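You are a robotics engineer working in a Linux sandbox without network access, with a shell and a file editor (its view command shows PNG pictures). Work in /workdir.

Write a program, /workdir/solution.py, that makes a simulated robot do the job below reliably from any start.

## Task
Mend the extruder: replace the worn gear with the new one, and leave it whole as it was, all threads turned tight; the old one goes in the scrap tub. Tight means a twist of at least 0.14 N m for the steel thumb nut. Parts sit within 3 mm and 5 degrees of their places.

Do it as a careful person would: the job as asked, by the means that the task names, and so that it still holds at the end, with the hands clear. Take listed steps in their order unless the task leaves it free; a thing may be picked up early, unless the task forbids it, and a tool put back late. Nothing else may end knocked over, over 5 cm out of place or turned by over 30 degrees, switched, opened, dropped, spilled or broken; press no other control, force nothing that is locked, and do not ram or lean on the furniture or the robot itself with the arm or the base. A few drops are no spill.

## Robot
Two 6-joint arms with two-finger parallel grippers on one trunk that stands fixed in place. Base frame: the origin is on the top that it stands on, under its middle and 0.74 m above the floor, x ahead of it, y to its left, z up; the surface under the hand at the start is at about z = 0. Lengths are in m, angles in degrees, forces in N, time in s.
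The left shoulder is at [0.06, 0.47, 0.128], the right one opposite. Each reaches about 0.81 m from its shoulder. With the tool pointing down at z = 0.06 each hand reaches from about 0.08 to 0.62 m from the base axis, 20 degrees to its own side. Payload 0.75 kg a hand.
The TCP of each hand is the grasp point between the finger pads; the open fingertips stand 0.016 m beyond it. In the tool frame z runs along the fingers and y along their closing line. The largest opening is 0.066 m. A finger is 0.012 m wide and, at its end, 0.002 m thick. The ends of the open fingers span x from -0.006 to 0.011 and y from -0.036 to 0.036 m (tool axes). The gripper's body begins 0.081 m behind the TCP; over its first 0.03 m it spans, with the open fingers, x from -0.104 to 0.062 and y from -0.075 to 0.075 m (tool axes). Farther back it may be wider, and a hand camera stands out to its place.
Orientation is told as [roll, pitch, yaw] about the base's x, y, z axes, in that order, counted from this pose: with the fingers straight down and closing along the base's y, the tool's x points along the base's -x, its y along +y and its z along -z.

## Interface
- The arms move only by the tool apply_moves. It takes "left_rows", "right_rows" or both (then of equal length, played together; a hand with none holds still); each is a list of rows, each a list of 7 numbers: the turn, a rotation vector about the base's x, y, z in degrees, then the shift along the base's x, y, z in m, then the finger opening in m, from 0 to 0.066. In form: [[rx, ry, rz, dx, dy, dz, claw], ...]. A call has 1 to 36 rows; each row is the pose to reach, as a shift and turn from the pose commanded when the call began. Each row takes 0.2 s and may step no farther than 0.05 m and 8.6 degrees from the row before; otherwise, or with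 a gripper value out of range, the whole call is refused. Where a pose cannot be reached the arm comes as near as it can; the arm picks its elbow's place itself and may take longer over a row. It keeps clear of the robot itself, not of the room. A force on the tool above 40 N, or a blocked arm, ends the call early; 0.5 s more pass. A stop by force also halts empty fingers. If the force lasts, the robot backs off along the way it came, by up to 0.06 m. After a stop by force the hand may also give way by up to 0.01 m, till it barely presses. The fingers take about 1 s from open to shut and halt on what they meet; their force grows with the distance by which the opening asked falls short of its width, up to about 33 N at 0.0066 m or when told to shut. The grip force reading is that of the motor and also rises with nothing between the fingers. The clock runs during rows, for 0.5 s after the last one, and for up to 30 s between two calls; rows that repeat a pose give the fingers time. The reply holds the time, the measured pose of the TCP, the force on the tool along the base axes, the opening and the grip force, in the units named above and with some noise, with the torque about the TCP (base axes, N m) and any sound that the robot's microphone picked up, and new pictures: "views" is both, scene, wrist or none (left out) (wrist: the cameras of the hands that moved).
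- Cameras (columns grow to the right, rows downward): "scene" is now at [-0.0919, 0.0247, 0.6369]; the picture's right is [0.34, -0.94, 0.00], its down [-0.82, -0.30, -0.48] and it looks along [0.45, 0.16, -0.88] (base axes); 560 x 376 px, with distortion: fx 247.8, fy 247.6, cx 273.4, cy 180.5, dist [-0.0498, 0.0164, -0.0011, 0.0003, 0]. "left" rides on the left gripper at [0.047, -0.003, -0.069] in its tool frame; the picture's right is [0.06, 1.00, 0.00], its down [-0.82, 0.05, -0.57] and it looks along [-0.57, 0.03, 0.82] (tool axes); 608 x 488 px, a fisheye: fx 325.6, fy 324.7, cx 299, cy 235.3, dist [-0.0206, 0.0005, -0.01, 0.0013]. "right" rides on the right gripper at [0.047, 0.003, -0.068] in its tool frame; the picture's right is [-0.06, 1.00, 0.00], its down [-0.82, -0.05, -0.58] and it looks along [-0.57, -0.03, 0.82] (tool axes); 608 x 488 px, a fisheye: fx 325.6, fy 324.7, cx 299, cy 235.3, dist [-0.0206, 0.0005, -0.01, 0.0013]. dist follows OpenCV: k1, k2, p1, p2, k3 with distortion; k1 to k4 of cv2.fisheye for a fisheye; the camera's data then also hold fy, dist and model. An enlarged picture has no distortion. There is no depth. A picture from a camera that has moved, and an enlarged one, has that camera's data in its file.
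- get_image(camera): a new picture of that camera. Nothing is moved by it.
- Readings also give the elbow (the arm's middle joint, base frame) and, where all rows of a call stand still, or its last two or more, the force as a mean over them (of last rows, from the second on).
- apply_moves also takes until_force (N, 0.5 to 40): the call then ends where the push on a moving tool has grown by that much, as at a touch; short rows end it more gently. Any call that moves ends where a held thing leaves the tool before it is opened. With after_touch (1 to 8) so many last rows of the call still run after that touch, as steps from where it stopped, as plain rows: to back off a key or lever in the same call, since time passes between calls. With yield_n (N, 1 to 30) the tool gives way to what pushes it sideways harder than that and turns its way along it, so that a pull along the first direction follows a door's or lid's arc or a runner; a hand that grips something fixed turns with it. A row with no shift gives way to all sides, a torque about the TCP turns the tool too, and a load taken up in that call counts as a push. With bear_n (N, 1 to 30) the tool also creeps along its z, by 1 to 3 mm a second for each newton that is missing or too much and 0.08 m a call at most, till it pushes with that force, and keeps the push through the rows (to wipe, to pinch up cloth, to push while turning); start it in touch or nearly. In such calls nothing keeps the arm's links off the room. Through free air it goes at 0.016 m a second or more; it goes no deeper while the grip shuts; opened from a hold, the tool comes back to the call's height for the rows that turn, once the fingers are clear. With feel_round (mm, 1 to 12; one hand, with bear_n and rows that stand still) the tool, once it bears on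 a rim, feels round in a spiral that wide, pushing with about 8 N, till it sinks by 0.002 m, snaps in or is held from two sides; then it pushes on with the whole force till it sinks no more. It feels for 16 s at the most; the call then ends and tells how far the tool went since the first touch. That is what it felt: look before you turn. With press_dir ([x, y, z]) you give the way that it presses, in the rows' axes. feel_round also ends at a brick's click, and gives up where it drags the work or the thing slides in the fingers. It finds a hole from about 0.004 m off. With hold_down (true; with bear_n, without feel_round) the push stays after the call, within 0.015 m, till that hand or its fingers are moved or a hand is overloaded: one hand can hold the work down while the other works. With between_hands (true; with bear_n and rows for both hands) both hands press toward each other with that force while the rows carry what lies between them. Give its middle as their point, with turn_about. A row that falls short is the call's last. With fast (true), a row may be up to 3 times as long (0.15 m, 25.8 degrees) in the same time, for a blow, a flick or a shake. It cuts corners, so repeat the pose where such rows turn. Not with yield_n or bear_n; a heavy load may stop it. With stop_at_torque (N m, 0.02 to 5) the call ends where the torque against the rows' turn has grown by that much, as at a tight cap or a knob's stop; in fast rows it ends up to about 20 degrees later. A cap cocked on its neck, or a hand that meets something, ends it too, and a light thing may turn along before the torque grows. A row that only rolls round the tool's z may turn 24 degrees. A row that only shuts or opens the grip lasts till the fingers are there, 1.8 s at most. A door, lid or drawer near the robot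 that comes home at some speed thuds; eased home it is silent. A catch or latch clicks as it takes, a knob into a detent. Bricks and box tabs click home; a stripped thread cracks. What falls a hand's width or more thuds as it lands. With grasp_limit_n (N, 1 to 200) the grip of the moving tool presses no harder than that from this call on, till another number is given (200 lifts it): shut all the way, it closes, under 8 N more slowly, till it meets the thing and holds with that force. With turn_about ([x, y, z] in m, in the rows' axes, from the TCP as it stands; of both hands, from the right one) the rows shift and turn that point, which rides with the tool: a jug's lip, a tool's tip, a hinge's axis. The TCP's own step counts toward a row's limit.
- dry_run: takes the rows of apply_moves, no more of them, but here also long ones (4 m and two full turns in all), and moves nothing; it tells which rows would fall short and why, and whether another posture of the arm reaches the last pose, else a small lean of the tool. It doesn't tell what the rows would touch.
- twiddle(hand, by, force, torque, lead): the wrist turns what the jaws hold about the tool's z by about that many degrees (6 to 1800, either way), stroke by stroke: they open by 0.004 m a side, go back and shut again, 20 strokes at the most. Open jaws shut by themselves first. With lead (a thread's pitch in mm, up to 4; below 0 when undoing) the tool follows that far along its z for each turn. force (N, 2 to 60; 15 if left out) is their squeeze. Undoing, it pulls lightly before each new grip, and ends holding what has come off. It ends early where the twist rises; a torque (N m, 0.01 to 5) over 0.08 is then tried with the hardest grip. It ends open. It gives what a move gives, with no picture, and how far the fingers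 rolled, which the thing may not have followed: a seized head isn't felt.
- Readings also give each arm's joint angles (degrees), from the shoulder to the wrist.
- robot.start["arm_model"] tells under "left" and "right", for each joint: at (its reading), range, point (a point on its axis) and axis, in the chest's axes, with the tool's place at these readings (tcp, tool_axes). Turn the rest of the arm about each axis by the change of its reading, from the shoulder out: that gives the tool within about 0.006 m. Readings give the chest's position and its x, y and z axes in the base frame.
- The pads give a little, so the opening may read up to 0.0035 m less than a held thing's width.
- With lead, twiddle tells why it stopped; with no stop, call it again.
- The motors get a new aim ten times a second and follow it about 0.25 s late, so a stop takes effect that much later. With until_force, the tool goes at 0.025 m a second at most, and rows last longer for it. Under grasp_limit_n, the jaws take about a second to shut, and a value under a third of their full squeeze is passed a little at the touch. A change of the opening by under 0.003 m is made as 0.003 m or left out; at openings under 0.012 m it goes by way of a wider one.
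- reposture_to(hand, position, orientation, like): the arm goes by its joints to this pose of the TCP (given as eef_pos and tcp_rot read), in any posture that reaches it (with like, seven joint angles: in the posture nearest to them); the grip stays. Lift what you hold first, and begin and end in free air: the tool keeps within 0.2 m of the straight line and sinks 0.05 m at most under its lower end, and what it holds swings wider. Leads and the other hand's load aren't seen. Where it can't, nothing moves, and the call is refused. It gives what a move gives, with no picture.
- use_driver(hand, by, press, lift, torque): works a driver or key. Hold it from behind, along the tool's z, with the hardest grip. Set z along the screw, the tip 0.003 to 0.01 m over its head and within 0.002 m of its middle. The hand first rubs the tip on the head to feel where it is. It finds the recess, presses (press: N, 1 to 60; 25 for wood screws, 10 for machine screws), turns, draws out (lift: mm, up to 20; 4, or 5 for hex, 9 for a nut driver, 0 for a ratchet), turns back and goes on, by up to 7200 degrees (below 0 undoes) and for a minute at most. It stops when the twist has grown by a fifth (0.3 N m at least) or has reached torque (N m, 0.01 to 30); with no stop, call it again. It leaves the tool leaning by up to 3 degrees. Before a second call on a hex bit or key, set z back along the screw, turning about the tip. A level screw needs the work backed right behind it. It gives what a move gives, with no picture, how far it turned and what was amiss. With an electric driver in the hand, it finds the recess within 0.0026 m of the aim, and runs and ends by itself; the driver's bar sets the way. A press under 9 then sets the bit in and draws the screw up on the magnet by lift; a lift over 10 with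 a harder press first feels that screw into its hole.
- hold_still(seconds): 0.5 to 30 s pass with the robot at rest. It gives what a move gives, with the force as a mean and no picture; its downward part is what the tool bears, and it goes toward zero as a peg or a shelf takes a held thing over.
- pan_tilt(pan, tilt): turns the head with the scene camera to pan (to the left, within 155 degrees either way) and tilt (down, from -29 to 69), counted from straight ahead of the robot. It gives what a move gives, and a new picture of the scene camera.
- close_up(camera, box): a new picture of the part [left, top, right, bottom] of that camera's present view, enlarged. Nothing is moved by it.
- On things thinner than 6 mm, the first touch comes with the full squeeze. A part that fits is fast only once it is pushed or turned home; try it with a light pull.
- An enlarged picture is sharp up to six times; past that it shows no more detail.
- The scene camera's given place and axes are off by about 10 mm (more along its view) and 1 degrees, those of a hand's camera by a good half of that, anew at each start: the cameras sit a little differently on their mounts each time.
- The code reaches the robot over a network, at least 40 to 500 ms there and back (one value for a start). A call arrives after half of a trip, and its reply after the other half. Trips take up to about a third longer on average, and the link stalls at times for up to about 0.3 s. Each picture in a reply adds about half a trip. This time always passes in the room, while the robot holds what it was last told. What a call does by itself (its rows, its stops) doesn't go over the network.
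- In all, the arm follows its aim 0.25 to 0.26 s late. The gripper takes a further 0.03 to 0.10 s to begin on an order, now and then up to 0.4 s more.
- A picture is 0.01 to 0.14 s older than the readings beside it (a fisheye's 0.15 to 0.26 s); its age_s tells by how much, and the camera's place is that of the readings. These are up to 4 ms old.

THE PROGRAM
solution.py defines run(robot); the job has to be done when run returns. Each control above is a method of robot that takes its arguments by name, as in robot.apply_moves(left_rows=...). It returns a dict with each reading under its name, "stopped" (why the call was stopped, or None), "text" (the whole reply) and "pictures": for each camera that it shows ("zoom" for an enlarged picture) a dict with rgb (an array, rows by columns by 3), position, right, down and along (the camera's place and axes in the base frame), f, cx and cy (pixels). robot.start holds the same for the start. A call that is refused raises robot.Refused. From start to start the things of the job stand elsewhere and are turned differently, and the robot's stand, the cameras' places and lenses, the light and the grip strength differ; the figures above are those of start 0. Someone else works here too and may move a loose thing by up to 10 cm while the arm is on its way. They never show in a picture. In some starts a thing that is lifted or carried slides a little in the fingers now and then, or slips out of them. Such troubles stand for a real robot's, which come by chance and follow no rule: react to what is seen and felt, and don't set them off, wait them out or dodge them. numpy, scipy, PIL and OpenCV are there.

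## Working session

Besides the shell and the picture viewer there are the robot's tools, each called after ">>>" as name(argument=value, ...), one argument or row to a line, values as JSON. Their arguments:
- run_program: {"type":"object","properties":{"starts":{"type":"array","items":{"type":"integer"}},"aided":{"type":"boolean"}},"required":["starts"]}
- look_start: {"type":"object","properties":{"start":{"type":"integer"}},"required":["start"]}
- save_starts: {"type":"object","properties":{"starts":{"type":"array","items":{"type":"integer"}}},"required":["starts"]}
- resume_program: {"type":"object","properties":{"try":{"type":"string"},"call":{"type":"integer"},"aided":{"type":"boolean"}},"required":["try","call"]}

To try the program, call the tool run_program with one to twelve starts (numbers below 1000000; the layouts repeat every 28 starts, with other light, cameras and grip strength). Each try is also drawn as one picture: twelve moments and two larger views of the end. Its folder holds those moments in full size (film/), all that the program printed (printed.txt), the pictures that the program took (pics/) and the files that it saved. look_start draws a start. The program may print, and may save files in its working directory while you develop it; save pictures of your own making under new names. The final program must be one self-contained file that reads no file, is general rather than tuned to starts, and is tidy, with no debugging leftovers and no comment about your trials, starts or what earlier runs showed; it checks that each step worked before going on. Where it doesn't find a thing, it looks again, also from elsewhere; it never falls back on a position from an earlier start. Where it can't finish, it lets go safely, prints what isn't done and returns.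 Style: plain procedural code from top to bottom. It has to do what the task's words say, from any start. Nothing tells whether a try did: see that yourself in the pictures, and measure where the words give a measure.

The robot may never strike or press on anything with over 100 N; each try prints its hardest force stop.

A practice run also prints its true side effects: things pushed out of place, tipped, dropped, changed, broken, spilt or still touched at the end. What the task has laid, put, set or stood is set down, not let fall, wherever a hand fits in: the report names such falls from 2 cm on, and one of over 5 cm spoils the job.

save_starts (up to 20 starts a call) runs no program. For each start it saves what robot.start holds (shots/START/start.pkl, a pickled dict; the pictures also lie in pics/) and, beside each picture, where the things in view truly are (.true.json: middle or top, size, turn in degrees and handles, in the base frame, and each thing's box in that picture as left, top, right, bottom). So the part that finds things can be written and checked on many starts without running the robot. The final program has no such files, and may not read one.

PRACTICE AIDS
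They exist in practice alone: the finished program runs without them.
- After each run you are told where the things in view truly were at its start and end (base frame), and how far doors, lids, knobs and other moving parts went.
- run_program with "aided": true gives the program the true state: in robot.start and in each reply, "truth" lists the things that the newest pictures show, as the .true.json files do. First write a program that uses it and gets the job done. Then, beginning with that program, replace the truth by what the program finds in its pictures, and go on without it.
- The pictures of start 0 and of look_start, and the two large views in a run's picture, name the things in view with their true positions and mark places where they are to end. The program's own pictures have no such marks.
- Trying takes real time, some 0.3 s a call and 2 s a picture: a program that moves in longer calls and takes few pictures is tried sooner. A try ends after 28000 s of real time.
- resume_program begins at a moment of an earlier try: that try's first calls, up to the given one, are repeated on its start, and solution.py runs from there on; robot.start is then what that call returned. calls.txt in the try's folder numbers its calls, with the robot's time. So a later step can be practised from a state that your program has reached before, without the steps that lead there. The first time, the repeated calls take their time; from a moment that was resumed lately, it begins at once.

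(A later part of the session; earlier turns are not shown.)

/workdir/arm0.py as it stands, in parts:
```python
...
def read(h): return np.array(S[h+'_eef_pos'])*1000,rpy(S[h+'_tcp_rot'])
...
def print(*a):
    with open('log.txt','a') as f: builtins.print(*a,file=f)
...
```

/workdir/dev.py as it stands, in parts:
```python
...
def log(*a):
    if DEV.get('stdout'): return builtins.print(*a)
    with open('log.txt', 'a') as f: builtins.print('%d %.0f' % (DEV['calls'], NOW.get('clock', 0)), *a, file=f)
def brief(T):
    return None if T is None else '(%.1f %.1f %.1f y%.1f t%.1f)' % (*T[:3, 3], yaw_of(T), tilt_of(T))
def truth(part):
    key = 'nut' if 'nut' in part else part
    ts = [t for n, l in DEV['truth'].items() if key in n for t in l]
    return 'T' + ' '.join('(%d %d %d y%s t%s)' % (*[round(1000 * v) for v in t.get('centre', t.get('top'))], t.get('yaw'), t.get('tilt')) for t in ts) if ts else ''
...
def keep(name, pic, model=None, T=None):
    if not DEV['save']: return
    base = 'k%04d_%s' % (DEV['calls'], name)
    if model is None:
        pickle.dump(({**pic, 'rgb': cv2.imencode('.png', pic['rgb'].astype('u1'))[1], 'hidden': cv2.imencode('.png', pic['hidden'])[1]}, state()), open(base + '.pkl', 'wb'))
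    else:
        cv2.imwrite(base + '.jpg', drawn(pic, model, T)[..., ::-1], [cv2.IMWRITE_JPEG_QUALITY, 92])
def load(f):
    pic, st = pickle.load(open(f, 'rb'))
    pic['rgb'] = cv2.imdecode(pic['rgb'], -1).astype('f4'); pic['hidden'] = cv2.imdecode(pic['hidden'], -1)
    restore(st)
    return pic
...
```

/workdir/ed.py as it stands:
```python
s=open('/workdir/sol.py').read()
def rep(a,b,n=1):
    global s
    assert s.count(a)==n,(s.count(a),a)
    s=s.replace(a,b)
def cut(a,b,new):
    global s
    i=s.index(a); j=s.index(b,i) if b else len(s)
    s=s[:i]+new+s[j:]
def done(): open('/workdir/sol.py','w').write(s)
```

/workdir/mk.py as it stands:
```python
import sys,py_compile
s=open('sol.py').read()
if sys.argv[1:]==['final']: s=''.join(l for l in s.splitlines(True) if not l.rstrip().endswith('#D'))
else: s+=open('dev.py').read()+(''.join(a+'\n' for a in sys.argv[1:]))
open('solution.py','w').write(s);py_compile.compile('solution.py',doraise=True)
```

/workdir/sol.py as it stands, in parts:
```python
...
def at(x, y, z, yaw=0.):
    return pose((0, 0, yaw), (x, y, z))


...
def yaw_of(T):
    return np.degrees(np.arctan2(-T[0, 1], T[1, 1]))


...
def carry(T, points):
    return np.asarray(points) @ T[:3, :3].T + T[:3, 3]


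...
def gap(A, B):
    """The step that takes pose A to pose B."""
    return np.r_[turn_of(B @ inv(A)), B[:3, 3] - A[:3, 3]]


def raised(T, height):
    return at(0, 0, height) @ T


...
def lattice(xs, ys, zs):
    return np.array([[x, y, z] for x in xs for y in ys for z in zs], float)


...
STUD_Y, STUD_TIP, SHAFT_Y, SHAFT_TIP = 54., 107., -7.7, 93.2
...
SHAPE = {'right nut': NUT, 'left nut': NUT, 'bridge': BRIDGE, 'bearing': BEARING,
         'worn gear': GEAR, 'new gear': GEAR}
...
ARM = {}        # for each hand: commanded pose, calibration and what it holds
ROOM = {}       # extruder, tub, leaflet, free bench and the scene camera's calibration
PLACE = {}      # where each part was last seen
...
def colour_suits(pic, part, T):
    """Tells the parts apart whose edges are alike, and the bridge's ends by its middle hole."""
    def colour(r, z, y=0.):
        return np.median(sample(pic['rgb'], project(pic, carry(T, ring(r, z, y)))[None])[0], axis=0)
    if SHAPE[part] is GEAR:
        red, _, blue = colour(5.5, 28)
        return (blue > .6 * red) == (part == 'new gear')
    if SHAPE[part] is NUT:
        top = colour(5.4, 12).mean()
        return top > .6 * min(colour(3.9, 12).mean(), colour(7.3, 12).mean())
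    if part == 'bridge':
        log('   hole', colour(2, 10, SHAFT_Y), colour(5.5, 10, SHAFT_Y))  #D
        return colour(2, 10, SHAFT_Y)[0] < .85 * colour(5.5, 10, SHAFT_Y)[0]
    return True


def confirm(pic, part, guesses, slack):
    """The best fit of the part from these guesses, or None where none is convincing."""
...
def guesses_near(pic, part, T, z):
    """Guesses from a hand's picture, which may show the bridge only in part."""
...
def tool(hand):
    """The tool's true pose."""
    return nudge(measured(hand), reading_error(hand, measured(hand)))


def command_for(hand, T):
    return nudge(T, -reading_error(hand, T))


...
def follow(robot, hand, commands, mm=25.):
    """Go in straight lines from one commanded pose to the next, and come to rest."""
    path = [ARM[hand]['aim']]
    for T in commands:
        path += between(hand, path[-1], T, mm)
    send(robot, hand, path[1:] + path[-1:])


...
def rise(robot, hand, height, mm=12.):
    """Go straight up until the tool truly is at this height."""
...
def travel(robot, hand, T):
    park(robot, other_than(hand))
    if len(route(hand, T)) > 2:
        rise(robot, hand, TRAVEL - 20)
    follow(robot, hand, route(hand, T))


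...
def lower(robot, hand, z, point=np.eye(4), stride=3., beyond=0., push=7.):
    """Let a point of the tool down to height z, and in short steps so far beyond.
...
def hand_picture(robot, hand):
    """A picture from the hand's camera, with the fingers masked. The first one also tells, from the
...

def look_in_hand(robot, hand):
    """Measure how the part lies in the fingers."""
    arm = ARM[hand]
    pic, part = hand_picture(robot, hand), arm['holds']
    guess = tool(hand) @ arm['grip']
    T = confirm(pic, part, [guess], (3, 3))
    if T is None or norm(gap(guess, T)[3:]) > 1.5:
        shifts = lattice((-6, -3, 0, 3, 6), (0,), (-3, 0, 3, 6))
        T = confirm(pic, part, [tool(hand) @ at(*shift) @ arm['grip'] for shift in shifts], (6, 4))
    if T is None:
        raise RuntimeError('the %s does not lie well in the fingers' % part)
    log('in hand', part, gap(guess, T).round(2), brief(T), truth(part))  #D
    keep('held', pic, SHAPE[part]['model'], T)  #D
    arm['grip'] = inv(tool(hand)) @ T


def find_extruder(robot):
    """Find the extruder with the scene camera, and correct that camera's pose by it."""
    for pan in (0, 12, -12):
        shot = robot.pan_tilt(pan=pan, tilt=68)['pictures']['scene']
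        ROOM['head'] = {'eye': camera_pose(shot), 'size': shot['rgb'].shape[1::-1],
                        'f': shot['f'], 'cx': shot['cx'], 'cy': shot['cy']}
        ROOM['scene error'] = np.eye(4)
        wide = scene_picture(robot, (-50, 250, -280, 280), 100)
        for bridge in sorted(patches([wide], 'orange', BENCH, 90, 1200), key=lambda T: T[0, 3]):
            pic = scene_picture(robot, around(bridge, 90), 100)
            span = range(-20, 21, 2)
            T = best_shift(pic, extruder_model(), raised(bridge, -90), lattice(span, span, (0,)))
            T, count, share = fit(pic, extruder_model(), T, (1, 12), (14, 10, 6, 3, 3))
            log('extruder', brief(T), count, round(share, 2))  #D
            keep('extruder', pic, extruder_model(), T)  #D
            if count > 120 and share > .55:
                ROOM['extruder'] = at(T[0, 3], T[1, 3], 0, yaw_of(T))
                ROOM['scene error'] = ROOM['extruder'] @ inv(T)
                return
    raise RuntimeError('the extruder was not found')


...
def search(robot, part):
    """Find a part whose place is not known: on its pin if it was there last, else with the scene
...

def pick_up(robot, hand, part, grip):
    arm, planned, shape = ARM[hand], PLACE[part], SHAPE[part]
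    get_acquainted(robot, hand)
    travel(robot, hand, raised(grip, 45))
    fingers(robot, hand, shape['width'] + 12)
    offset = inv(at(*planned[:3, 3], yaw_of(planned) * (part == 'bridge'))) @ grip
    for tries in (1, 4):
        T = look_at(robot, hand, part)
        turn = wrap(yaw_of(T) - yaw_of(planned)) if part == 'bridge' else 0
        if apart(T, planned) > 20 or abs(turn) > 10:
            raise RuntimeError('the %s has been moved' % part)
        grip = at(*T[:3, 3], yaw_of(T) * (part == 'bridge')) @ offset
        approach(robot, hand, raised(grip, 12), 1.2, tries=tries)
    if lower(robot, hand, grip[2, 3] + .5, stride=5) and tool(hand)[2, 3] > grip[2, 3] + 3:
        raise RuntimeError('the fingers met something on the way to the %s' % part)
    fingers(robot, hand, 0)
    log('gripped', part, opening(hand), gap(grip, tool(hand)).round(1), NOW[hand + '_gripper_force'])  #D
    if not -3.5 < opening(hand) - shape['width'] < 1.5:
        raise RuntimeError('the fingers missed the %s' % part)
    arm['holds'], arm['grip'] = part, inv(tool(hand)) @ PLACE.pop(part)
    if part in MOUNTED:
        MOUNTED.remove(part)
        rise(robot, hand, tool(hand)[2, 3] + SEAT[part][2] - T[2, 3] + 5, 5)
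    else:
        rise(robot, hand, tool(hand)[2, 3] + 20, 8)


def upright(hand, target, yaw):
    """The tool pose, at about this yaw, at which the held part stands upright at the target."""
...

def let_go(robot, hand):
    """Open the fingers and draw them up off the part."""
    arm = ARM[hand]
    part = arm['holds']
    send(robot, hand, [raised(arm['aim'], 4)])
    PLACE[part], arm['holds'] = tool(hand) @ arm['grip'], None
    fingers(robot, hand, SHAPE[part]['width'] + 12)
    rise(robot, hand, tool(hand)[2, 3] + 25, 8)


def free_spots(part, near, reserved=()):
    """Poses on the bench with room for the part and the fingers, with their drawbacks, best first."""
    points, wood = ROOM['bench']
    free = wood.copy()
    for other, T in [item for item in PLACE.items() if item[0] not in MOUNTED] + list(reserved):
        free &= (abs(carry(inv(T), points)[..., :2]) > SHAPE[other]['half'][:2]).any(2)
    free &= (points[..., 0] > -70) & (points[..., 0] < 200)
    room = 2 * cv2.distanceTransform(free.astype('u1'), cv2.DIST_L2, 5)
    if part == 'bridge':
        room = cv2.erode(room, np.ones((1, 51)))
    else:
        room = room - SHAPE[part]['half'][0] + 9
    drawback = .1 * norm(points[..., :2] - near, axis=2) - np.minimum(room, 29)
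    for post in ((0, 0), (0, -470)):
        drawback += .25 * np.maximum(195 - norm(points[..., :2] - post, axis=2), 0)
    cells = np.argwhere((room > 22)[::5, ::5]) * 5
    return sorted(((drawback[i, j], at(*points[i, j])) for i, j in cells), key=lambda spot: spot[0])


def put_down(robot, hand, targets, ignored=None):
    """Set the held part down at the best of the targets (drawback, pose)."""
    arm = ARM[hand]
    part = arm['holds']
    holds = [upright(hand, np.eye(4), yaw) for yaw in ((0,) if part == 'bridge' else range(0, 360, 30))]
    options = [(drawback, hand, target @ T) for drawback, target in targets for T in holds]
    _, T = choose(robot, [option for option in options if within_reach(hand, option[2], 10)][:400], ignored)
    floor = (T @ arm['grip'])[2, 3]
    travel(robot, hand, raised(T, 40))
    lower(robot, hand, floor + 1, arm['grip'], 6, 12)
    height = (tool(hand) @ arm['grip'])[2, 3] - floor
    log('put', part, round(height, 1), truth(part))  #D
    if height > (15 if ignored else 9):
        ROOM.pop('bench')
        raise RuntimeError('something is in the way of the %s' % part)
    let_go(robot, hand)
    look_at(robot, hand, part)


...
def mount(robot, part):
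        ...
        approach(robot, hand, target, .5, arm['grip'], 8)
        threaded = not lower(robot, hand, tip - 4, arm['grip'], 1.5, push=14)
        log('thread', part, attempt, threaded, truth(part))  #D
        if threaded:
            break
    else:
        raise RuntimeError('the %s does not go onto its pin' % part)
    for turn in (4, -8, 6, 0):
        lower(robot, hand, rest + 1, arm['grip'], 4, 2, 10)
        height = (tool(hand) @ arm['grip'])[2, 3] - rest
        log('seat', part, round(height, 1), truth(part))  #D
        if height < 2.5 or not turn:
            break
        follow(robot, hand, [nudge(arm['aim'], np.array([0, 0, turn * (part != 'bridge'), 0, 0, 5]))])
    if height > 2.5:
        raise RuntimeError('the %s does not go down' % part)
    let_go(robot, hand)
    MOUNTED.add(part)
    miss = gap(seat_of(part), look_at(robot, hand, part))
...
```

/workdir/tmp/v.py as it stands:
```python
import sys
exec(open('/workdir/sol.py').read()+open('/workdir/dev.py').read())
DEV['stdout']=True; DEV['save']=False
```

```bash
cd /workdir && python3 - <<'EOF'
exec(open('/workdir/ed.py').read())
rep('''    if part == 'bridge':
        log('   hole', colour(2, 10, SHAFT_Y), colour(5.5, 10, SHAFT_Y))  #D
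        return colour(2, 10, SHAFT_Y)[0] < .85 * colour(5.5, 10, SHAFT_Y)[0]
''','''    if part == 'bridge' and T[2, 3] < 25:
        return colour(2, 10, SHAFT_Y)[0] < .75 * colour(5.5, 10, SHAFT_Y)[0]
''')
rep("and the bridge's ends by its middle hole.", "and a lying bridge's ends by its middle hole.")
cut('def look_in_hand(robot, hand):', 'def find_extruder(', '''def look_in_hand(robot, hand):
    """Measure how the part lies in the fingers, where it may have slid. Tells whether it was seen."""
    arm = ARM[hand]
    pic, part = hand_picture(robot, hand), arm['holds']
    guess = tool(hand) @ arm['grip']
    T = confirm(pic, part, [guess], (3, 3))
    if T is None or norm(gap(guess, T)[3:]) > 1.5:
        shifts = lattice((-6, -3, 0, 3, 6), (0,), (-3, 0, 3, 6))
        T = confirm(pic, part, [tool(hand) @ at(*shift) @ arm['grip'] for shift in shifts], (6, 4))
    log('in hand', part, None if T is None else gap(guess, T).round(2), brief(T), truth(part))  #D
    if T is None:
        return False
    keep('held', pic, SHAPE[part]['model'], T)  #D
    arm['grip'] = inv(tool(hand)) @ T
    return True


''')
rep('''        look_in_hand(robot, hand)
        aside =''', '''        if not look_in_hand(robot, hand):
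            raise RuntimeError('the %s does not lie well in the fingers' % part)
        aside =''')
rep('''        lower(robot, hand, rest + 1, arm['grip'], 4, 2, 10)
        height = (tool(hand) @ arm['grip'])[2, 3] - rest
''', '''        lower(robot, hand, rest + 1, arm['grip'], 4, 2, 10)
        height = height_over(robot, hand, rest)
''')
rep('''def let_go(robot, hand):''', '''def height_over(robot, hand, z):
    """How far the held part is above this height. Where it seems high, it may only have slid."""
    if (tool(hand) @ ARM[hand]['grip'])[2, 3] > z + 2.5:
        look_in_hand(robot, hand)
    return (tool(hand) @ ARM[hand]['grip'])[2, 3] - z


def let_go(robot, hand):''')
rep('''    floor = (T @ arm['grip'])[2, 3]
    travel(robot, hand, raised(T, 40))
    lower(robot, hand, floor + 1, arm['grip'], 6, 12)
    height = (tool(hand) @ arm['grip'])[2, 3] - floor
''', '''    target = T @ arm['grip']
    travel(robot, hand, raised(T, 40))
    look_in_hand(robot, hand)
    follow(robot, hand, [command_for(hand, upright(hand, raised(target, 35), yaw_of(T)))])
    lower(robot, hand, target[2, 3] + 1, arm['grip'], 6, 12)
    height = height_over(robot, hand, target[2, 3])
''')
rep('''    else:
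        rise(robot, hand, tool(hand)[2, 3] + 20, 8)
''', '''    else:
        if 'bench' in ROOM:
            ROOM['bench'][1][footprint(part, T, 10)] = True
        rise(robot, hand, tool(hand)[2, 3] + 20, 8)
''')
rep('''def pick_up(robot, hand, part, grip):''', '''def footprint(part, T, margin=0.):
    """The cells of the bench's map that the part covers."""
    return (abs(carry(inv(T), ROOM['bench'][0])[..., :2]) - margin < SHAPE[part]['half'][:2]).all(2)


def pick_up(robot, hand, part, grip):''')
rep("        free &= (abs(carry(inv(T), points)[..., :2]) > SHAPE[other]['half'][:2]).any(2)\n", "        free &= ~footprint(other, T)\n")
done()
EOF
ls runs/034_start115/s0*.pkl | tr '\n' ' '; grep STAGE runs/034_start115/log.txt
python3 - <<'EOF'
exec(open('/workdir/tmp/v.py').read())
for k in (551,570):
    pic=load('/workdir/runs/034_start115/k%04d_right.pkl'%k)
    g=PLACE['bridge']
    print(brief(confirm(pic,'bridge',[g]+guesses_near(pic,'bridge',g,0),(3,5))))
EOF
python3 mk.py
```

```text
runs/034_start115/s0000.pkl runs/034_start115/s0010.pkl runs/034_start115/s0096.pkl runs/034_start115/s0239.pkl runs/034_start115/s0270.pkl runs/034_start115/s0298.pkl runs/034_start115/s0338.pkl runs/034_start115/s0391.pkl runs/034_start115/s0434.pkl runs/034_start115/s0663.pkl 0 0 ==== STAGE look_over bench real 0
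10 14 ==== STAGE take_off right nut real 15
96 162 ==== STAGE take_off left nut real 119
239 381 ==== STAGE take_off bridge real 278
270 433 ==== STAGE take_off bearing real 323
298 476 ==== STAGE scrap worn gear real 369
338 535 ==== STAGE mount new gear real 446
391 625 ==== STAGE mount bearing real 568
434 698 ==== STAGE mount bridge real 646
663 936 ==== STAGE withdraw hands real 977
  fit bridge (201.3 -274.1 0.0 y-2.5 t0.8) 0 0.0 False
  fit bridge (208.4 -274.2 5.2 y-3.5 t0.5) 384 1.0 True
  fit bridge (208.4 -274.0 5.1 y176.5 t0.6) 358 0.94 False
(208.4 -274.2 5.2 y-3.5 t0.5)
  fit bridge (201.3 -274.1 0.0 y-2.5 t0.8) 0 0.0 False
  fit bridge (208.2 -274.1 5.5 y-3.6 t0.5) 384 1.0 True
  fit bridge (208.3 -273.8 5.5 y176.4 t0.7) 358 0.94 False
(208.2 -274.1 5.5 y-3.6 t0.5)
```

>>> run_program(
  starts=[115,112,140,141,142,143,144,145,146,147,148,149],
  aided=true,
)

```text
start 115: the program ran to its end; ended at 1282 s after 744 calls; force stops 0; side effects: none; picture: runs/036_start115/film.png
truly, at the start (base frame, m): new gear middle [0.061, 0.115, 0.014], turned 78.0 degrees; gear bridge middle [0.095, -0.02, 0.09], turned -90.0 degrees; steel thumb nut middle [0.095, 0.034, 0.101], turned -90.0 degrees; steel thumb nut middle [0.095, -0.074, 0.101], turned -90.0 degrees; worn gear middle [0.095, -0.028, 0.062], turned -90.0 degrees; scrap tub top [0.095, 0.25, 0.004], turned -90.0 degrees; leaflet middle [0.258, 0.021, 0.142], turned -90.0 degrees; scrap tub middle [0.095, 0.25, 0.015], turned -90.0 degrees
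truly, at the end (base frame, m): new gear middle [0.095, -0.028, 0.062], turned 89.0 degrees; gear bridge middle [0.095, -0.02, 0.09], turned -90.0 degrees; steel thumb nut middle [0.095, 0.034, 0.101], turned 53.0 degrees; steel thumb nut middle [0.095, -0.074, 0.101], turned 126.0 degrees; worn gear middle [0.094, 0.25, 0.018], turned -90.0 degrees; scrap tub top [0.095, 0.25, 0.004], turned -90.0 degrees; scrap tub middle [0.095, 0.25, 0.015], turned -90.0 degrees; gear holder middle [0.105, -0.21, 0.009], turned -90.0 degrees; leaflet middle [0.258, 0.021, 0.142], turned -90.0 degrees
The gear is replaced and both nuts are tight.

start 112: the program ran to its end; ended at 1424 s after 745 calls; force stops 0; side effects: none; picture: runs/036_start112/film.png
truly, at the start (base frame, m): new gear middle [0.009, 0.126, 0.014], turned -104.0 degrees; gear bridge middle [0.095, -0.02, 0.09], turned -90.0 degrees; steel thumb nut middle [0.095, 0.034, 0.101], turned -90.0 degrees; steel thumb nut middle [0.095, -0.074, 0.101], turned -90.0 degrees; worn gear middle [0.095, -0.028, 0.062], turned -90.0 degrees; scrap tub top [0.095, 0.25, 0.004], turned -90.0 degrees; leaflet middle [0.265, -0.016, 0.142], turned -89.0 degrees; scrap tub middle [0.095, 0.25, 0.015], turned -90.0 degrees
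truly, at the end (base frame, m): new gear middle [0.095, -0.028, 0.062], turned -122.0 degrees; gear bridge middle [0.095, -0.019, 0.09], turned -90.0 degrees; steel thumb nut middle [0.095, 0.034, 0.101], turned -6.0 degrees; steel thumb nut middle [0.095, -0.074, 0.101], turned -117.0 degrees; worn gear middle [0.09, 0.249, 0.018], turned -90.0 degrees; scrap tub top [0.095, 0.25, 0.004], turned -90.0 degrees; scrap tub middle [0.095, 0.25, 0.015], turned -90.0 degrees; gear holder middle [0.105, -0.21, 0.009], turned -90.0 degrees; leaflet middle [0.265, -0.016, 0.142], turned -89.0 degrees
The gear is replaced and both nuts are tight.

start 140: the program ran to its end; ended at 1254 s after 771 calls; force stops 0; side effects: none; picture: runs/036_start140/film.png
truly, at the start (base frame, m): new gear middle [0.009, 0.126, 0.014], turned -104.0 degrees; gear bridge middle [0.095, -0.02, 0.09], turned -90.0 degrees; steel thumb nut middle [0.095, 0.034, 0.101], turned -90.0 degrees; steel thumb nut middle [0.095, -0.074, 0.101], turned -90.0 degrees; worn gear middle [0.095, -0.028, 0.062], turned -90.0 degrees; scrap tub top [0.095, 0.25, 0.004], turned -90.0 degrees; leaflet middle [0.265, -0.016, 0.142], turned -89.0 degrees; scrap tub middle [0.095, 0.25, 0.015], turned -90.0 degrees
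truly, at the end (base frame, m): new gear middle [0.095, -0.027, 0.062], turned -120.0 degrees; gear bridge middle [0.095, -0.019, 0.09], turned -90.0 degrees; steel thumb nut middle [0.095, 0.034, 0.101], turned -123.0 degrees; steel thumb nut middle [0.095, -0.074, 0.101], turned -154.0 degrees; worn gear middle [0.094, 0.247, 0.018], turned -90.0 degrees; scrap tub top [0.095, 0.25, 0.004], turned -90.0 degrees; scrap tub middle [0.095, 0.25, 0.015], turned -90.0 degrees; gear holder middle [0.105, -0.21, 0.009], turned -90.0 degrees; leaflet middle [0.265, -0.016, 0.142], turned -89.0 degrees
The gear is replaced and both nuts are tight.

start 141: the program ran to its end; ended at 1652 s after 870 calls; force stops 0; side effects: none; picture: runs/036_start141/film.png
truly, at the start (base frame, m): new gear middle [0.017, -0.305, 0.014], turned 126.0 degrees; gear bridge middle [0.095, -0.12, 0.09], turned -90.0 degrees; steel thumb nut middle [0.095, -0.066, 0.101], turned -90.0 degrees; steel thumb nut middle [0.095, -0.174, 0.101], turned -90.0 degrees; worn gear middle [0.095, -0.128, 0.062], turned -90.0 degrees; scrap tub top [0.095, 0.15, 0.004], turned -90.0 degrees; gear holder middle [0.105, -0.31, 0.009], turned -90.0 degrees; leaflet middle [0.253, -0.076, 0.142], turned -86.0 degrees
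truly, at the end (base frame, m): new gear middle [0.095, -0.128, 0.062], turned 101.0 degrees; gear bridge middle [0.095, -0.119, 0.09], turned -90.0 degrees; steel thumb nut middle [0.095, -0.066, 0.101], turned -65.0 degrees; steel thumb nut middle [0.095, -0.174, 0.101], turned 137.0 degrees; worn gear middle [0.092, 0.146, 0.018], turned -89.0 degrees; scrap tub top [0.095, 0.15, 0.004], turned -90.0 degrees; gear holder middle [0.105, -0.31, 0.009], turned -90.0 degrees; leaflet middle [0.253, -0.076, 0.142], turned -86.0 degrees; scrap tub middle [0.095, 0.15, 0.015], turned -90.0 degrees
The gear is replaced and both nuts are tight.

start 142: the program ran to its end; ended at 1177 s after 730 calls; force stops 0; side effects: none; picture: runs/036_start142/film.png
truly, at the start (base frame, m): new gear middle [0.014, -0.259, 0.014], turned 176.0 degrees; gear bridge middle [0.095, -0.02, 0.09], turned -90.0 degrees; steel thumb nut middle [0.095, 0.034, 0.101], turned -90.0 degrees; steel thumb nut middle [0.095, -0.074, 0.101], turned -90.0 degrees; worn gear middle [0.095, -0.028, 0.062], turned -90.0 degrees; scrap tub top [0.095, 0.25, 0.004], turned -90.0 degrees
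truly, at the end (base frame, m): new gear middle [0.095, -0.028, 0.062], turned 170.0 degrees; gear bearing middle [0.095, -0.027, 0.08], turned -100.0 degrees; gear bridge middle [0.095, -0.02, 0.09], turned -90.0 degrees; steel thumb nut middle [0.095, 0.034, 0.101], turned -114.0 degrees; steel thumb nut middle [0.095, -0.074, 0.101], turned -91.0 degrees; worn gear middle [0.09, 0.246, 0.018], turned -89.0 degrees; scrap tub top [0.095, 0.25, 0.004], turned -90.0 degrees; scrap tub middle [0.095, 0.25, 0.015], turned -90.0 degrees; gear holder middle [0.105, -0.21, 0.009], turned -90.0 degrees; leaflet middle [0.269, 0.014, 0.142], turned -89.0 degrees
The gear is replaced and both nuts are tight.

start 143: the program ran to its end; ended at 1483 s after 763 calls; force stops 0; side effects: none; picture: runs/036_start143/film.png
truly, at the start (base frame, m): new gear middle [0.061, 0.115, 0.014], turned 78.0 degrees; gear bridge middle [0.095, -0.02, 0.09], turned -90.0 degrees; steel thumb nut middle [0.095, 0.034, 0.101], turned -90.0 degrees; steel thumb nut middle [0.095, -0.074, 0.101], turned -90.0 degrees; worn gear middle [0.095, -0.028, 0.062], turned -90.0 degrees; scrap tub top [0.095, 0.25, 0.004], turned -90.0 degrees; leaflet middle [0.258, 0.021, 0.142], turned -90.0 degrees; scrap tub middle [0.095, 0.25, 0.015], turned -90.0 degrees
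truly, at the end (base frame, m): new gear middle [0.095, -0.028, 0.062], turned 88.0 degrees; gear bridge middle [0.095, -0.02, 0.09], turned -90.0 degrees; steel thumb nut middle [0.095, 0.034, 0.101], turned -45.0 degrees; steel thumb nut middle [0.095, -0.074, 0.101], turned 1.0 degrees; worn gear middle [0.093, 0.248, 0.018], turned -89.0 degrees; scrap tub top [0.095, 0.25, 0.004], turned -90.0 degrees; scrap tub middle [0.095, 0.25, 0.015], turned -90.0 degrees; gear holder middle [0.105, -0.21, 0.009], turned -90.0 degrees; leaflet middle [0.258, 0.021, 0.142], turned -90.0 degrees
The gear is replaced and both nuts are tight.

start 144: the program ran to its end; ended at 1292 s after 737 calls; force stops 0; side effects: none; picture: runs/036_start144/film.png
truly, at the start (base frame, m): new gear middle [0.076, -0.327, 0.014], turned 41.0 degrees; gear bridge middle [0.095, -0.02, 0.09], turned -90.0 degrees; steel thumb nut middle [0.095, 0.034, 0.101], turned -90.0 degrees; steel thumb nut middle [0.095, -0.074, 0.101], turned -90.0 degrees; worn gear middle [0.095, -0.028, 0.062], turned -90.0 degrees; scrap tub top [0.095, 0.25, 0.004], turned -90.0 degrees; leaflet middle [0.265, -0.05, 0.142], turned -92.0 degrees; gear holder middle [0.105, -0.21, 0.009], turned -90.0 degrees
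truly, at the end (base frame, m): new gear middle [0.095, -0.028, 0.062], turned 51.0 degrees; gear bridge middle [0.095, -0.02, 0.09], turned -90.0 degrees; steel thumb nut middle [0.095, 0.034, 0.101], turned -112.0 degrees; steel thumb nut middle [0.095, -0.074, 0.101], turned -46.0 degrees; worn gear middle [0.092, 0.248, 0.018], turned -91.0 degrees; scrap tub top [0.095, 0.25, 0.004], turned -90.0 degrees; scrap tub middle [0.095, 0.25, 0.015], turned -90.0 degrees; gear holder middle [0.105, -0.21, 0.009], turned -90.0 degrees; leaflet middle [0.265, -0.05, 0.142], turned -92.0 degrees
The gear is replaced and both nuts are tight.

start 145: the program ran to its end; ended at 1142 s after 726 calls; force stops 0; side effects: none; picture: runs/036_start145/film.png
truly, at the start (base frame, m): new gear middle [0.12, -0.272, 0.014], turned 93.0 degrees; gear bridge middle [0.095, -0.12, 0.09], turned -90.0 degrees; steel thumb nut middle [0.095, -0.066, 0.101], turned -90.0 degrees; steel thumb nut middle [0.095, -0.174, 0.101], turned -90.0 degrees; worn gear middle [0.095, -0.128, 0.062], turned -90.0 degrees; scrap tub top [0.095, 0.15, 0.004], turned -90.0 degrees; leaflet middle [0.264, -0.146, 0.142], turned -92.0 degrees; gear holder middle [0.105, -0.31, 0.009], turned -90.0 degrees
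truly, at the end (base frame, m): new gear middle [0.095, -0.128, 0.062], turned 119.0 degrees; gear bridge middle [0.096, -0.12, 0.09], turned -90.0 degrees; steel thumb nut middle [0.095, -0.066, 0.101], turned 41.0 degrees; steel thumb nut middle [0.095, -0.174, 0.101], turned 150.0 degrees; worn gear middle [0.094, 0.149, 0.018], turned -91.0 degrees; scrap tub top [0.095, 0.15, 0.004], turned -90.0 degrees; leaflet middle [0.264, -0.146, 0.142], turned -92.0 degrees; gear holder middle [0.104, -0.313, 0.009], turned -91.0 degrees; scrap tub middle [0.095, 0.15, 0.015], turned -90.0 degrees
The gear is replaced and both nuts are tight.

start 146: the program ran to its end; ended at 1521 s after 871 calls; force stops 0; side effects: none; picture: runs/036_start146/film.png
truly, at the start (base frame, m): new gear middle [0.012, -0.198, 0.014], turned 32.0 degrees; gear bridge middle [0.095, -0.07, 0.09], turned -90.0 degrees; steel thumb nut middle [0.095, -0.016, 0.101], turned -90.0 degrees; steel thumb nut middle [0.095, -0.124, 0.101], turned -90.0 degrees; worn gear middle [0.095, -0.078, 0.062], turned -90.0 degrees; scrap tub top [0.123, 0.075, 0.004], turned -95.0 degrees; leaflet middle [0.264, -0.07, 0.142], turned -90.0 degrees; gear holder middle [0.105, -0.26, 0.009], turned -90.0 degrees; scrap tub middle [0.123, 0.075, 0.015], turned -95.0 degrees
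truly, at the end (base frame, m): new gear middle [0.095, -0.078, 0.062], turned 22.0 degrees; gear bridge middle [0.096, -0.069, 0.09], turned -90.0 degrees; steel thumb nut middle [0.095, -0.016, 0.101], turned -86.0 degrees; steel thumb nut middle [0.095, -0.124, 0.101], turned 119.0 degrees; worn gear middle [0.119, 0.074, 0.018], turned -92.0 degrees; scrap tub top [0.123, 0.075, 0.004], turned -95.0 degrees; gear holder middle [0.105, -0.26, 0.009], turned -90.0 degrees; leaflet middle [0.264, -0.07, 0.142], turned -90.0 degrees; scrap tub middle [0.123, 0.075, 0.015], turned -95.0 degrees
The gear is replaced and both nuts are tight.

start 147: the program ran to its end; ended at 1273 s after 741 calls; force stops 0; side effects: none; picture: runs/036_start147/film.png
truly, at the start (base frame, m): new gear middle [0.027, -0.296, 0.014], turned 119.0 degrees; gear bridge middle [0.095, -0.02, 0.09], turned -90.0 degrees; steel thumb nut middle [0.095, 0.034, 0.101], turned -90.0 degrees; steel thumb nut middle [0.095, -0.074, 0.101], turned -90.0 degrees; worn gear middle [0.095, -0.028, 0.062], turned -90.0 degrees; scrap tub top [0.095, 0.25, 0.004], turned -90.0 degrees
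truly, at the end (base frame, m): new gear middle [0.095, -0.028, 0.062], turned 108.0 degrees; gear bearing middle [0.095, -0.028, 0.08], turned -99.0 degrees; gear bridge middle [0.095, -0.02, 0.09], turned -90.0 degrees; steel thumb nut middle [0.095, 0.034, 0.101], turned -166.0 degrees; steel thumb nut middle [0.095, -0.074, 0.101], turned -2.0 degrees; worn gear middle [0.102, 0.252, 0.018], turned -91.0 degrees; scrap tub top [0.095, 0.25, 0.004], turned -90.0 degrees; scrap tub middle [0.095, 0.25, 0.015], turned -90.0 degrees; gear holder middle [0.105, -0.21, 0.009], turned -90.0 degrees; leaflet middle [0.255, -0.026, 0.142], turned -94.0 degrees
The gear is replaced and both nuts are tight.

start 148: the program ran to its end; ended at 1465 s after 741 calls; force stops 0; side effects: none; picture: runs/036_start148/film.png
truly, at the start (base frame, m): new gear middle [0.01, -0.2, 0.014], turned -38.0 degrees; gear bridge middle [0.095, -0.02, 0.09], turned -90.0 degrees; steel thumb nut middle [0.095, 0.034, 0.101], turned -90.0 degrees; steel thumb nut middle [0.095, -0.074, 0.101], turned -90.0 degrees; worn gear middle [0.095, -0.028, 0.062], turned -90.0 degrees; scrap tub top [0.095, 0.25, 0.004], turned -90.0 degrees
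truly, at the end (base frame, m): new gear middle [0.095, -0.028, 0.062], turned -49.0 degrees; gear bridge middle [0.095, -0.019, 0.09], turned -90.0 degrees; steel thumb nut middle [0.095, 0.034, 0.101], turned -84.0 degrees; steel thumb nut middle [0.095, -0.074, 0.101], turned 68.0 degrees; worn gear middle [0.097, 0.248, 0.018], turned -92.0 degrees; scrap tub top [0.095, 0.25, 0.004], turned -90.0 degrees; scrap tub middle [0.095, 0.25, 0.015], turned -90.0 degrees; gear holder middle [0.105, -0.21, 0.009], turned -90.0 degrees; leaflet middle [0.259, 0.039, 0.142], turned -91.0 degrees
The gear is replaced and both nuts are tight.

start 149: the program ran to its end; ended at 1240 s after 740 calls; force stops 0; side effects: none; picture: runs/036_start149/film.png
truly, at the start (base frame, m): new gear middle [-0.006, -0.296, 0.014], turned -7.0 degrees; gear bridge middle [0.095, -0.12, 0.09], turned -90.0 degrees; steel thumb nut middle [0.095, -0.066, 0.101], turned -90.0 degrees; steel thumb nut middle [0.095, -0.174, 0.101], turned -90.0 degrees; worn gear middle [0.095, -0.128, 0.062], turned -90.0 degrees; scrap tub top [0.095, 0.15, 0.004], turned -90.0 degrees; leaflet middle [0.242, -0.141, 0.142], turned -94.0 degrees; gear holder middle [0.105, -0.31, 0.009], turned -90.0 degrees
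truly, at the end (base frame, m): new gear middle [0.095, -0.128, 0.062], turned -39.0 degrees; gear bridge middle [0.095, -0.119, 0.09], turned -90.0 degrees; steel thumb nut middle [0.095, -0.066, 0.101], turned 55.0 degrees; steel thumb nut middle [0.095, -0.174, 0.101], turned -103.0 degrees; worn gear middle [0.099, 0.149, 0.018], turned -91.0 degrees; scrap tub top [0.095, 0.15, 0.004], turned -90.0 degrees; leaflet middle [0.242, -0.141, 0.142], turned -94.0 degrees; gear holder middle [0.105, -0.31, 0.009], turned -90.0 degrees; scrap tub middle [0.095, 0.15, 0.015], turned -90.0 degrees
The gear is replaced and both nuts are tight.
```

```bash
cd /workdir
python3 sm.py 036 | cut -c1-200; cat > slides.py <<'EOF'
import sys,re,glob,numpy as np
for f in sorted(glob.glob('runs/%s_start*/log.txt'%sys.argv[1])):
    for l in open(f):
        if 'in hand' not in l: continue
        m=re.search(r'\[(.*?)\]',l)
        if not m: print(f[5:17],l.strip()[:150]); continue
        v=np.array(m.group(1).split(),float)
        if np.linalg.norm(v[:3])>6 or np.linalg.norm(v[3:])>3: print(f[5:17],l.strip()[:150])
EOF
python3 slides.py 036
```

```text
== 036_start112 745 1424 END real 2166 grip ['33.0'] past ['35>41 n6', '28>34 n6']
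  thread 0 0 0 0 0 seat 8.8 0.8 0.5 0.5 -0.6 -0.2 put 0.3 0.6 -0.1 1.2 3.3 maxF 21.7
== 036_start115 744 1282 END real 1973 grip ['33.2'] past ['35>40 n6', '30>37 n7']
  thread 0 0 0 0 0 seat 1.0 0.8 0.7 -0.1 -0.5 put -0.2 1.7 1.5 1.5 -0.5 maxF 25.3
== 036_start140 771 1254 END real 1801 grip ['33.0'] past ['24>30 n6', '23>30 n7']
  thread 0 0 0 0 0 seat 8.7 0.7 0.3 0.6 -0.5 0.1 put 0.0 1.1 0.5 0.9 3.6 maxF 17.0
   368 577 TROUBLE mount bearing the bearing has been moved T(-12 -152 4 y-80.0 t0)
== 036_start141 870 1652 END real 2472 grip ['21.9'] past ['37>42 n9', '21>26 n8']
  thread 0 0 0 0 0 seat 8.9 8.8 0.4 -0.3 1.2 -1.2 -0.7 put 0.9 -0.4 -1.2 0.6 2.7 maxF 24.0
   83 164   TEXT ['stopped in row 8 (right hand): the held thing left the tool']
   83 167 TROUBLE take_off right nut stopped in row 8 (right hand): the held thing left the tool T(95 -66 101 y-90.0 t0) (95 -174 105 y-147.0 t0)
== 036_start142 730 1177 END real 1775 grip ['29.6'] past ['25>31 n6', '23>37 n7']
  thread 0 0 0 0 0 seat 0.6 0.4 0.8 0.4 -0.7 put 1.7 3.0 1.1 1.4 -0.8 maxF 19.8
== 036_start143 763 1483 END real 2011 grip ['21.9'] past ['25>31 n8', '21>26 n6']
  thread 0 0 0 0 0 seat 0.8 0.1 -0.5 -1.5 -0.6 put -0.1 1.8 1.6 1.3 0.1 maxF 15.3
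== 036_start144 737 1292 END real 1924 grip ['32.1'] past ['28>33 n6', '24>30 n6']
  thread 0 0 0 0 0 seat 0.7 0.8 0.2 0.6 -0.2 put 0.6 -3.4 -0.9 0.1 2.0 maxF 17.7
== 036_start145 726 1142 END real 1790 grip ['30.8'] past ['24>30 n6', '28>34 n6']
  thread 0 0 0 0 0 seat 0.6 1.5 1.2 0.4 0.2 put 1.1 1.4 0.7 1.4 0.7 maxF 18.5
== 036_start146 871 1521 END real 2323 grip ['19.9'] past ['17>23 n6', '19>27 n9']
  thread 0 0 0 0 0 seat 0.5 -0.5 0.4 -0.8 -0.6 put 1.4 1.5 0.6 0.8 0.6 0.3 maxF 16.6
   348 517 TROUBLE scrap worn gear no hand gets there T(95 -78 121 y-90.0 t0)
== 036_start147 741 1273 END real 1984 grip ['22.0'] past ['20>25 n6', '74>87 n6']
  thread 0 0 0 0 0 seat 0.3 0.4 0.5 -1.2 -0.5 put 1.0 0.2 0.9 0.7 0.3 maxF 16.2
== 036_start148 741 1465 END real 2134 grip ['32.9'] past ['24>30 n6', '29>34 n6']
  thread 0 0 0 0 0 seat 0.5 0.3 0.1 -0.1 -0.5 put 0.2 0.3 -0.4 0.6 1.3 maxF 19.0
== 036_start149 740 1240 END real 1835 grip ['22.9'] past ['19>25 n6', '26>30 n6']
  thread 0 0 0 0 0 seat 0.4 0.5 0.4 -1.1 0.0 put 0.6 0.3 0.8 0.6 1.0 maxF 18.4
036_start112 327 607 in hand new gear [-0.8  -0.62 -0.96 -0.41 -0.53 -5.  ] (98.2 -30.4 102.6 y-20.6 t0.7) T(95 -28 116 y-126.0 t1)
036_start115 276 474 in hand worn gear [-2.18 -0.05  1.7  -0.07 -1.08 -3.67] (97.8 245.2 41.2 y0.5 t2.2) T(94 249 55 y-90.0 t2)
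036_start141 481 858 in hand bridge [14.1  -2.73 -0.1  -0.4   2.01  0.86] (81.0 -124.9 123.0 y0.8 t14.0) T(95 -122 127 y-89.0 t14)
036_start142 334 508 in hand new gear [-0.97 -0.77  0.25  0.33 -0.63 -4.89] (92.6 -33.9 48.6 y-10.6 t1.3) T(95 -27 62 y170.0 t1)
036_start143 409 760 in hand bridge [17.93 -1.31 -0.91  1.79  1.91  1.03] (96.0 -2.9 126.0 y-0.8 t17.7) T(97 -20 130 y-91.0 t18)
036_start149 278 462 in hand worn gear [-0.55  0.01  0.59  0.08 -0.6  -4.73] (81.8 147.3 38.2 y-2.3 t0.1) T(100 151 52 y-91.0 t1)
```

```bash
cd /workdir && cat sm.py; grep "twist\|stroke\|STAGE" runs/036_start147/log.txt | sed -n '/screw_on left/,$p' | cut -c1-170; grep "twist\|stroke\|STAGE\|look\|range" runs/036_start141/log.txt | sed -n '2,30p' | cut -c1-170
```

```text
"""summary of runs: python3 sm.py 028"""
import sys,glob,re
def nuts(l): return [tuple(map(float,m)) for m in re.findall(r'\((-?\d+) (-?\d+) (-?\d+) y(-?[\d.]+) t\d+\)',l)]
for d in sorted(glob.glob('runs/%s_*'%sys.argv[1])):
    L=open(d+'/log.txt').read().split('\n')
    g=[l.split()[-1] for l in L if ' gripped ' in l]
    past=[]
    for n,pick in (('right',min),('left',max)):
        try:
            k=[i for i,l in enumerate(L) if 'STAGE screw_on '+n in l][0]
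            e=[l for l in L[k:] if 'look %s nut'%n in l and any(t[2]==106 for t in nuts(l))][0]
            t0=[t for t in nuts(e) if t[2]==106][0]
            tw=[l for l in L[k:] if ' twist %s nut'%n in l]
            y=[[t for t in nuts(l) if abs(t[1]-t0[1])<3][0][3] for l in (tw[0],tw[-1])]
            past.append('%d>%d n%d'%((t0[3]-y[0]+180)%360-180,(t0[3]-y[1]+180)%360-180,len(tw)))
        except IndexError: pass
    print('==',d[5:], L[-2][:30],'grip',g[:1],'past',past)
    print('  thread',*[l.split(' T(')[0].split()[-2] for l in L if ' thread ' in l and 'True' in l],'seat',*[l.split(' T(')[0].split()[-1] for l in L if ' seat ' in l],'put',*[l.split(' T(')[0].split()[-1] for l in L if ' put ' in l],'maxF',max([float(l.split(',')[-1][:-1]) for l in L if '  lower' in l]+[0]))
    n=0
    for l in L:
        if 'TROUBLE' in l or 'CRASH' in l or ('TEXT' in l and 'torque grew' not in l):
            n+=1
            if n<=int((sys.argv+[6])[2]): print('  ',l.replace('; the commanded pose is now the measured one','')[:170])
    if n>int((sys.argv+[6])[2]): print('  ',n,'notes')
510 846 ==== STAGE screw_on left nut real 1392
578 936   stroke [ 0.6 -0.1  0.9] [-0.6  0.1] 16.8 False T(95 34 105 y-18.0 t0) (95 -74 101 y4.0 t0)
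580 944   stroke [ 0.4 -0.1  0.9] [-0.8  0.4] 16.8 False T(95 34 104 y41.0 t0) (95 -74 101 y4.0 t0)
582 952   stroke [-0.2  0.2  0.9] [-0.7  0.2] 16.8 False T(95 34 104 y108.0 t0) (95 -74 101 y4.0 t0)
584 961   stroke [-0.   0.9  0.6] [-0.8  0.5] 16.8 False T(95 34 103 y170.0 t0) (95 -74 101 y4.0 t0)
586 969   stroke [-0.8  0.5  0.4] [-0.5 -0.1] 17.1 False T(95 34 102 y-130.0 t0) (95 -74 101 y4.0 t0)
588 978   stroke [-0.1 -1.8  0.2] [ 0.4 -1.3] 16.8 False T(95 34 102 y-68.0 t0) (95 -74 101 y4.0 t0)
590 986   stroke [ 1.2 -0.3  1.2] [-0.6  0.3] 16.8 False T(95 34 101 y-5.0 t0) (95 -74 101 y4.0 t0)
592 993   stroke [0.3 1.1 1.6] [-0.2 -0.6] 16.8 True T(95 34 101 y-97.0 t0) (95 -74 101 y4.0 t0)
599 1006 ==== STAGE tighten right nut real 1636
609 1022 twist right nut -60 0.17 -1.4 16.8 T(95 34 101 y-97.0 t0) (95 -74 101 y3.0 t0)
619 1041 twist right nut -70 0.11 -0.6 17.1 T(95 34 101 y-97.0 t0) (95 -74 101 y2.0 t0)
630 1063 twist right nut -80 0.11 -0.7 16.8 T(95 34 101 y-97.0 t0) (95 -74 101 y1.0 t0)
639 1082 twist right nut -90 0.14 -0.9 16.8 T(95 34 101 y-97.0 t0) (95 -74 101 y0.0 t0)
648 1098 twist right nut -60 0.17 -1.5 16.8 T(95 34 101 y-97.0 t0) (95 -74 101 y-1.0 t0)
659 1120 twist right nut -70 0.12 -0.8 17.1 T(95 34 101 y-97.0 t0) (95 -74 101 y-2.0 t0)
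662 1124 ==== STAGE tighten left nut real 1787
676 1153 twist left nut -60 0.17 -1.2 16.5 T(95 34 101 y-153.0 t0) (95 -74 101 y-2.0 t0)
687 1173 twist left nut -70 0.13 -1.2 16.8 T(95 34 101 y-153.0 t0) (95 -74 101 y-2.0 t0)
698 1192 twist left nut -80 0.2 -1.1 16.8 T(95 34 101 y-153.0 t0) (95 -74 101 y-2.0 t0)
708 1212 twist left nut -90 0.18 -1.6 16.8 T(95 34 101 y-166.0 t0) (95 -74 101 y-2.0 t0)
719 1232 twist left nut -60 0.11 -0.9 16.8 T(95 34 101 y-166.0 t0) (95 -74 101 y-2.0 t0)
731 1256 twist left nut -70 0.11 -0.8 16.8 T(95 34 101 y-166.0 t0) (95 -74 101 y-2.0 t0)
734 1260 ==== STAGE withdraw hands real 1970
10 13 ==== STAGE take_off right nut real 32
16 28 look right nut (80.9 -178.5 96.2 y0.3 t0.2) T(95 -66 101 y-90.0 t0) (95 -174 101 y-90.0 t0)
24 47 twist right nut 70 0.0 0.2 16.8 T(95 -66 101 y-90.0 t0) (95 -174 101 y-21.0 t0)
41 52 range [-105, 150]
49 77   stroke [-1.6 -0.4  0.7] [-0.3  0.4] 16.8 False T(95 -66 101 y-90.0 t0) (95 -174 101 y-129.0 t0)
51 85   stroke [-0.2  0.4  0.6] [-0.5 -0.3] 17.0 False T(95 -66 101 y-90.0 t0) (95 -174 102 y125.0 t0)
53 92   stroke [-0.1  0.5 -0. ] [-0.3 -0. ] 16.8 False T(95 -66 101 y-90.0 t0) (95 -174 103 y19.0 t0)
55 100   stroke [ 0.4  0.3 -0.8] [-0.7 -0.5] 16.8 False T(95 -66 101 y-90.0 t0) (95 -174 103 y-87.0 t0)
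57 108   stroke [ 0.  -0.4 -1.6] [-0.7 -0.5] 16.8 False T(95 -66 101 y-90.0 t0) (95 -174 104 y166.0 t0)
59 115   stroke [ 0.1 -0.1 -1.6] [-0.2 -0.1] 16.8 False T(95 -66 101 y-90.0 t0) (95 -174 104 y61.0 t0)
61 123   stroke [ 0.  -0.  -1.5] [-0.2 -0.2] 16.8 False T(95 -66 101 y-90.0 t0) (95 -174 105 y-44.0 t0)
63 131   stroke [-0.1 -0.8 -1.6] [-0.4 -0.5] 16.8 False T(95 -66 101 y-90.0 t0) (95 -174 105 y-152.0 t0)
70 144 look right nut (80.9 -178.7 100.9 y0.3 t0.4) T(95 -66 101 y-90.0 t0) (95 -174 105 y-152.0 t0)
74 148 look right nut (81.0 -178.7 101.0 y0.3 t0.5) T(95 -66 101 y-90.0 t0) (95 -174 105 y-152.0 t0)
76 152 look right nut (80.9 -178.6 100.6 y0.3 t0.5) T(95 -66 101 y-90.0 t0) (95 -174 105 y-152.0 t0)
94 179 look right nut (81.0 -178.7 100.8 y0.4 t0.7) T(95 -66 101 y-90.0 t0) (95 -174 105 y-147.0 t0)
110 179 range [-150, 150]
117 201   stroke [ 0.8 -0.3  0.2] [-0.2  0.4] 16.8 False T(95 -66 101 y-90.0 t0) (95 -174 106 y149.0 t1)
119 208   stroke [0.3 0.1 1.4] [0.2 0.3] 16.8 False T(95 -66 101 y-90.0 t0) (95 -174 106 y173.0 t0)
126 221 look right nut (81.2 -178.2 100.9 y0.3 t0.2) T(95 -66 101 y-90.0 t0) (95 -174 106 y173.0 t0)
130 225 look right nut (81.2 -178.3 101.1 y0.3 t0.3) T(95 -66 101 y-90.0 t0) (95 -174 106 y173.0 t0)
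132 229 look right nut (81.2 -178.4 101.0 y0.3 t0.7) T(95 -66 101 y-90.0 t0) (95 -174 106 y173.0 t0)
155 264 look right nut (-39.2 -233.0 1.3 y30.2 t0.2) T(95 -66 101 y-90.0 t0) (-26 -229 6 y-161.0 t0)
155 264 ==== STAGE take_off left nut real 432
159 274 look left nut (80.5 -70.4 95.2 y0.3 t0.2) T(95 -66 101 y-90.0 t0) (-26 -229 6 y-161.0 t0)
165 286 twist left nut 70 0.05 0.3 16.8 T(95 -66 101 y-21.0 t0) (-26 -229 6 y-161.0 t0)
182 291 range [-105, 150]
189 312   stroke [0.3 0.9 0.8] [-0.3 -0.1] 16.8 False T(95 -66 101 y-129.0 t0) (-26 -229 6 y-161.0 t0)
191 320   stroke [-0.2  1.6  0.2] [-0.2  0.4] 17.0 False T(95 -66 102 y125.0 t0) (-26 -229 6 y-161.0 t0)
```

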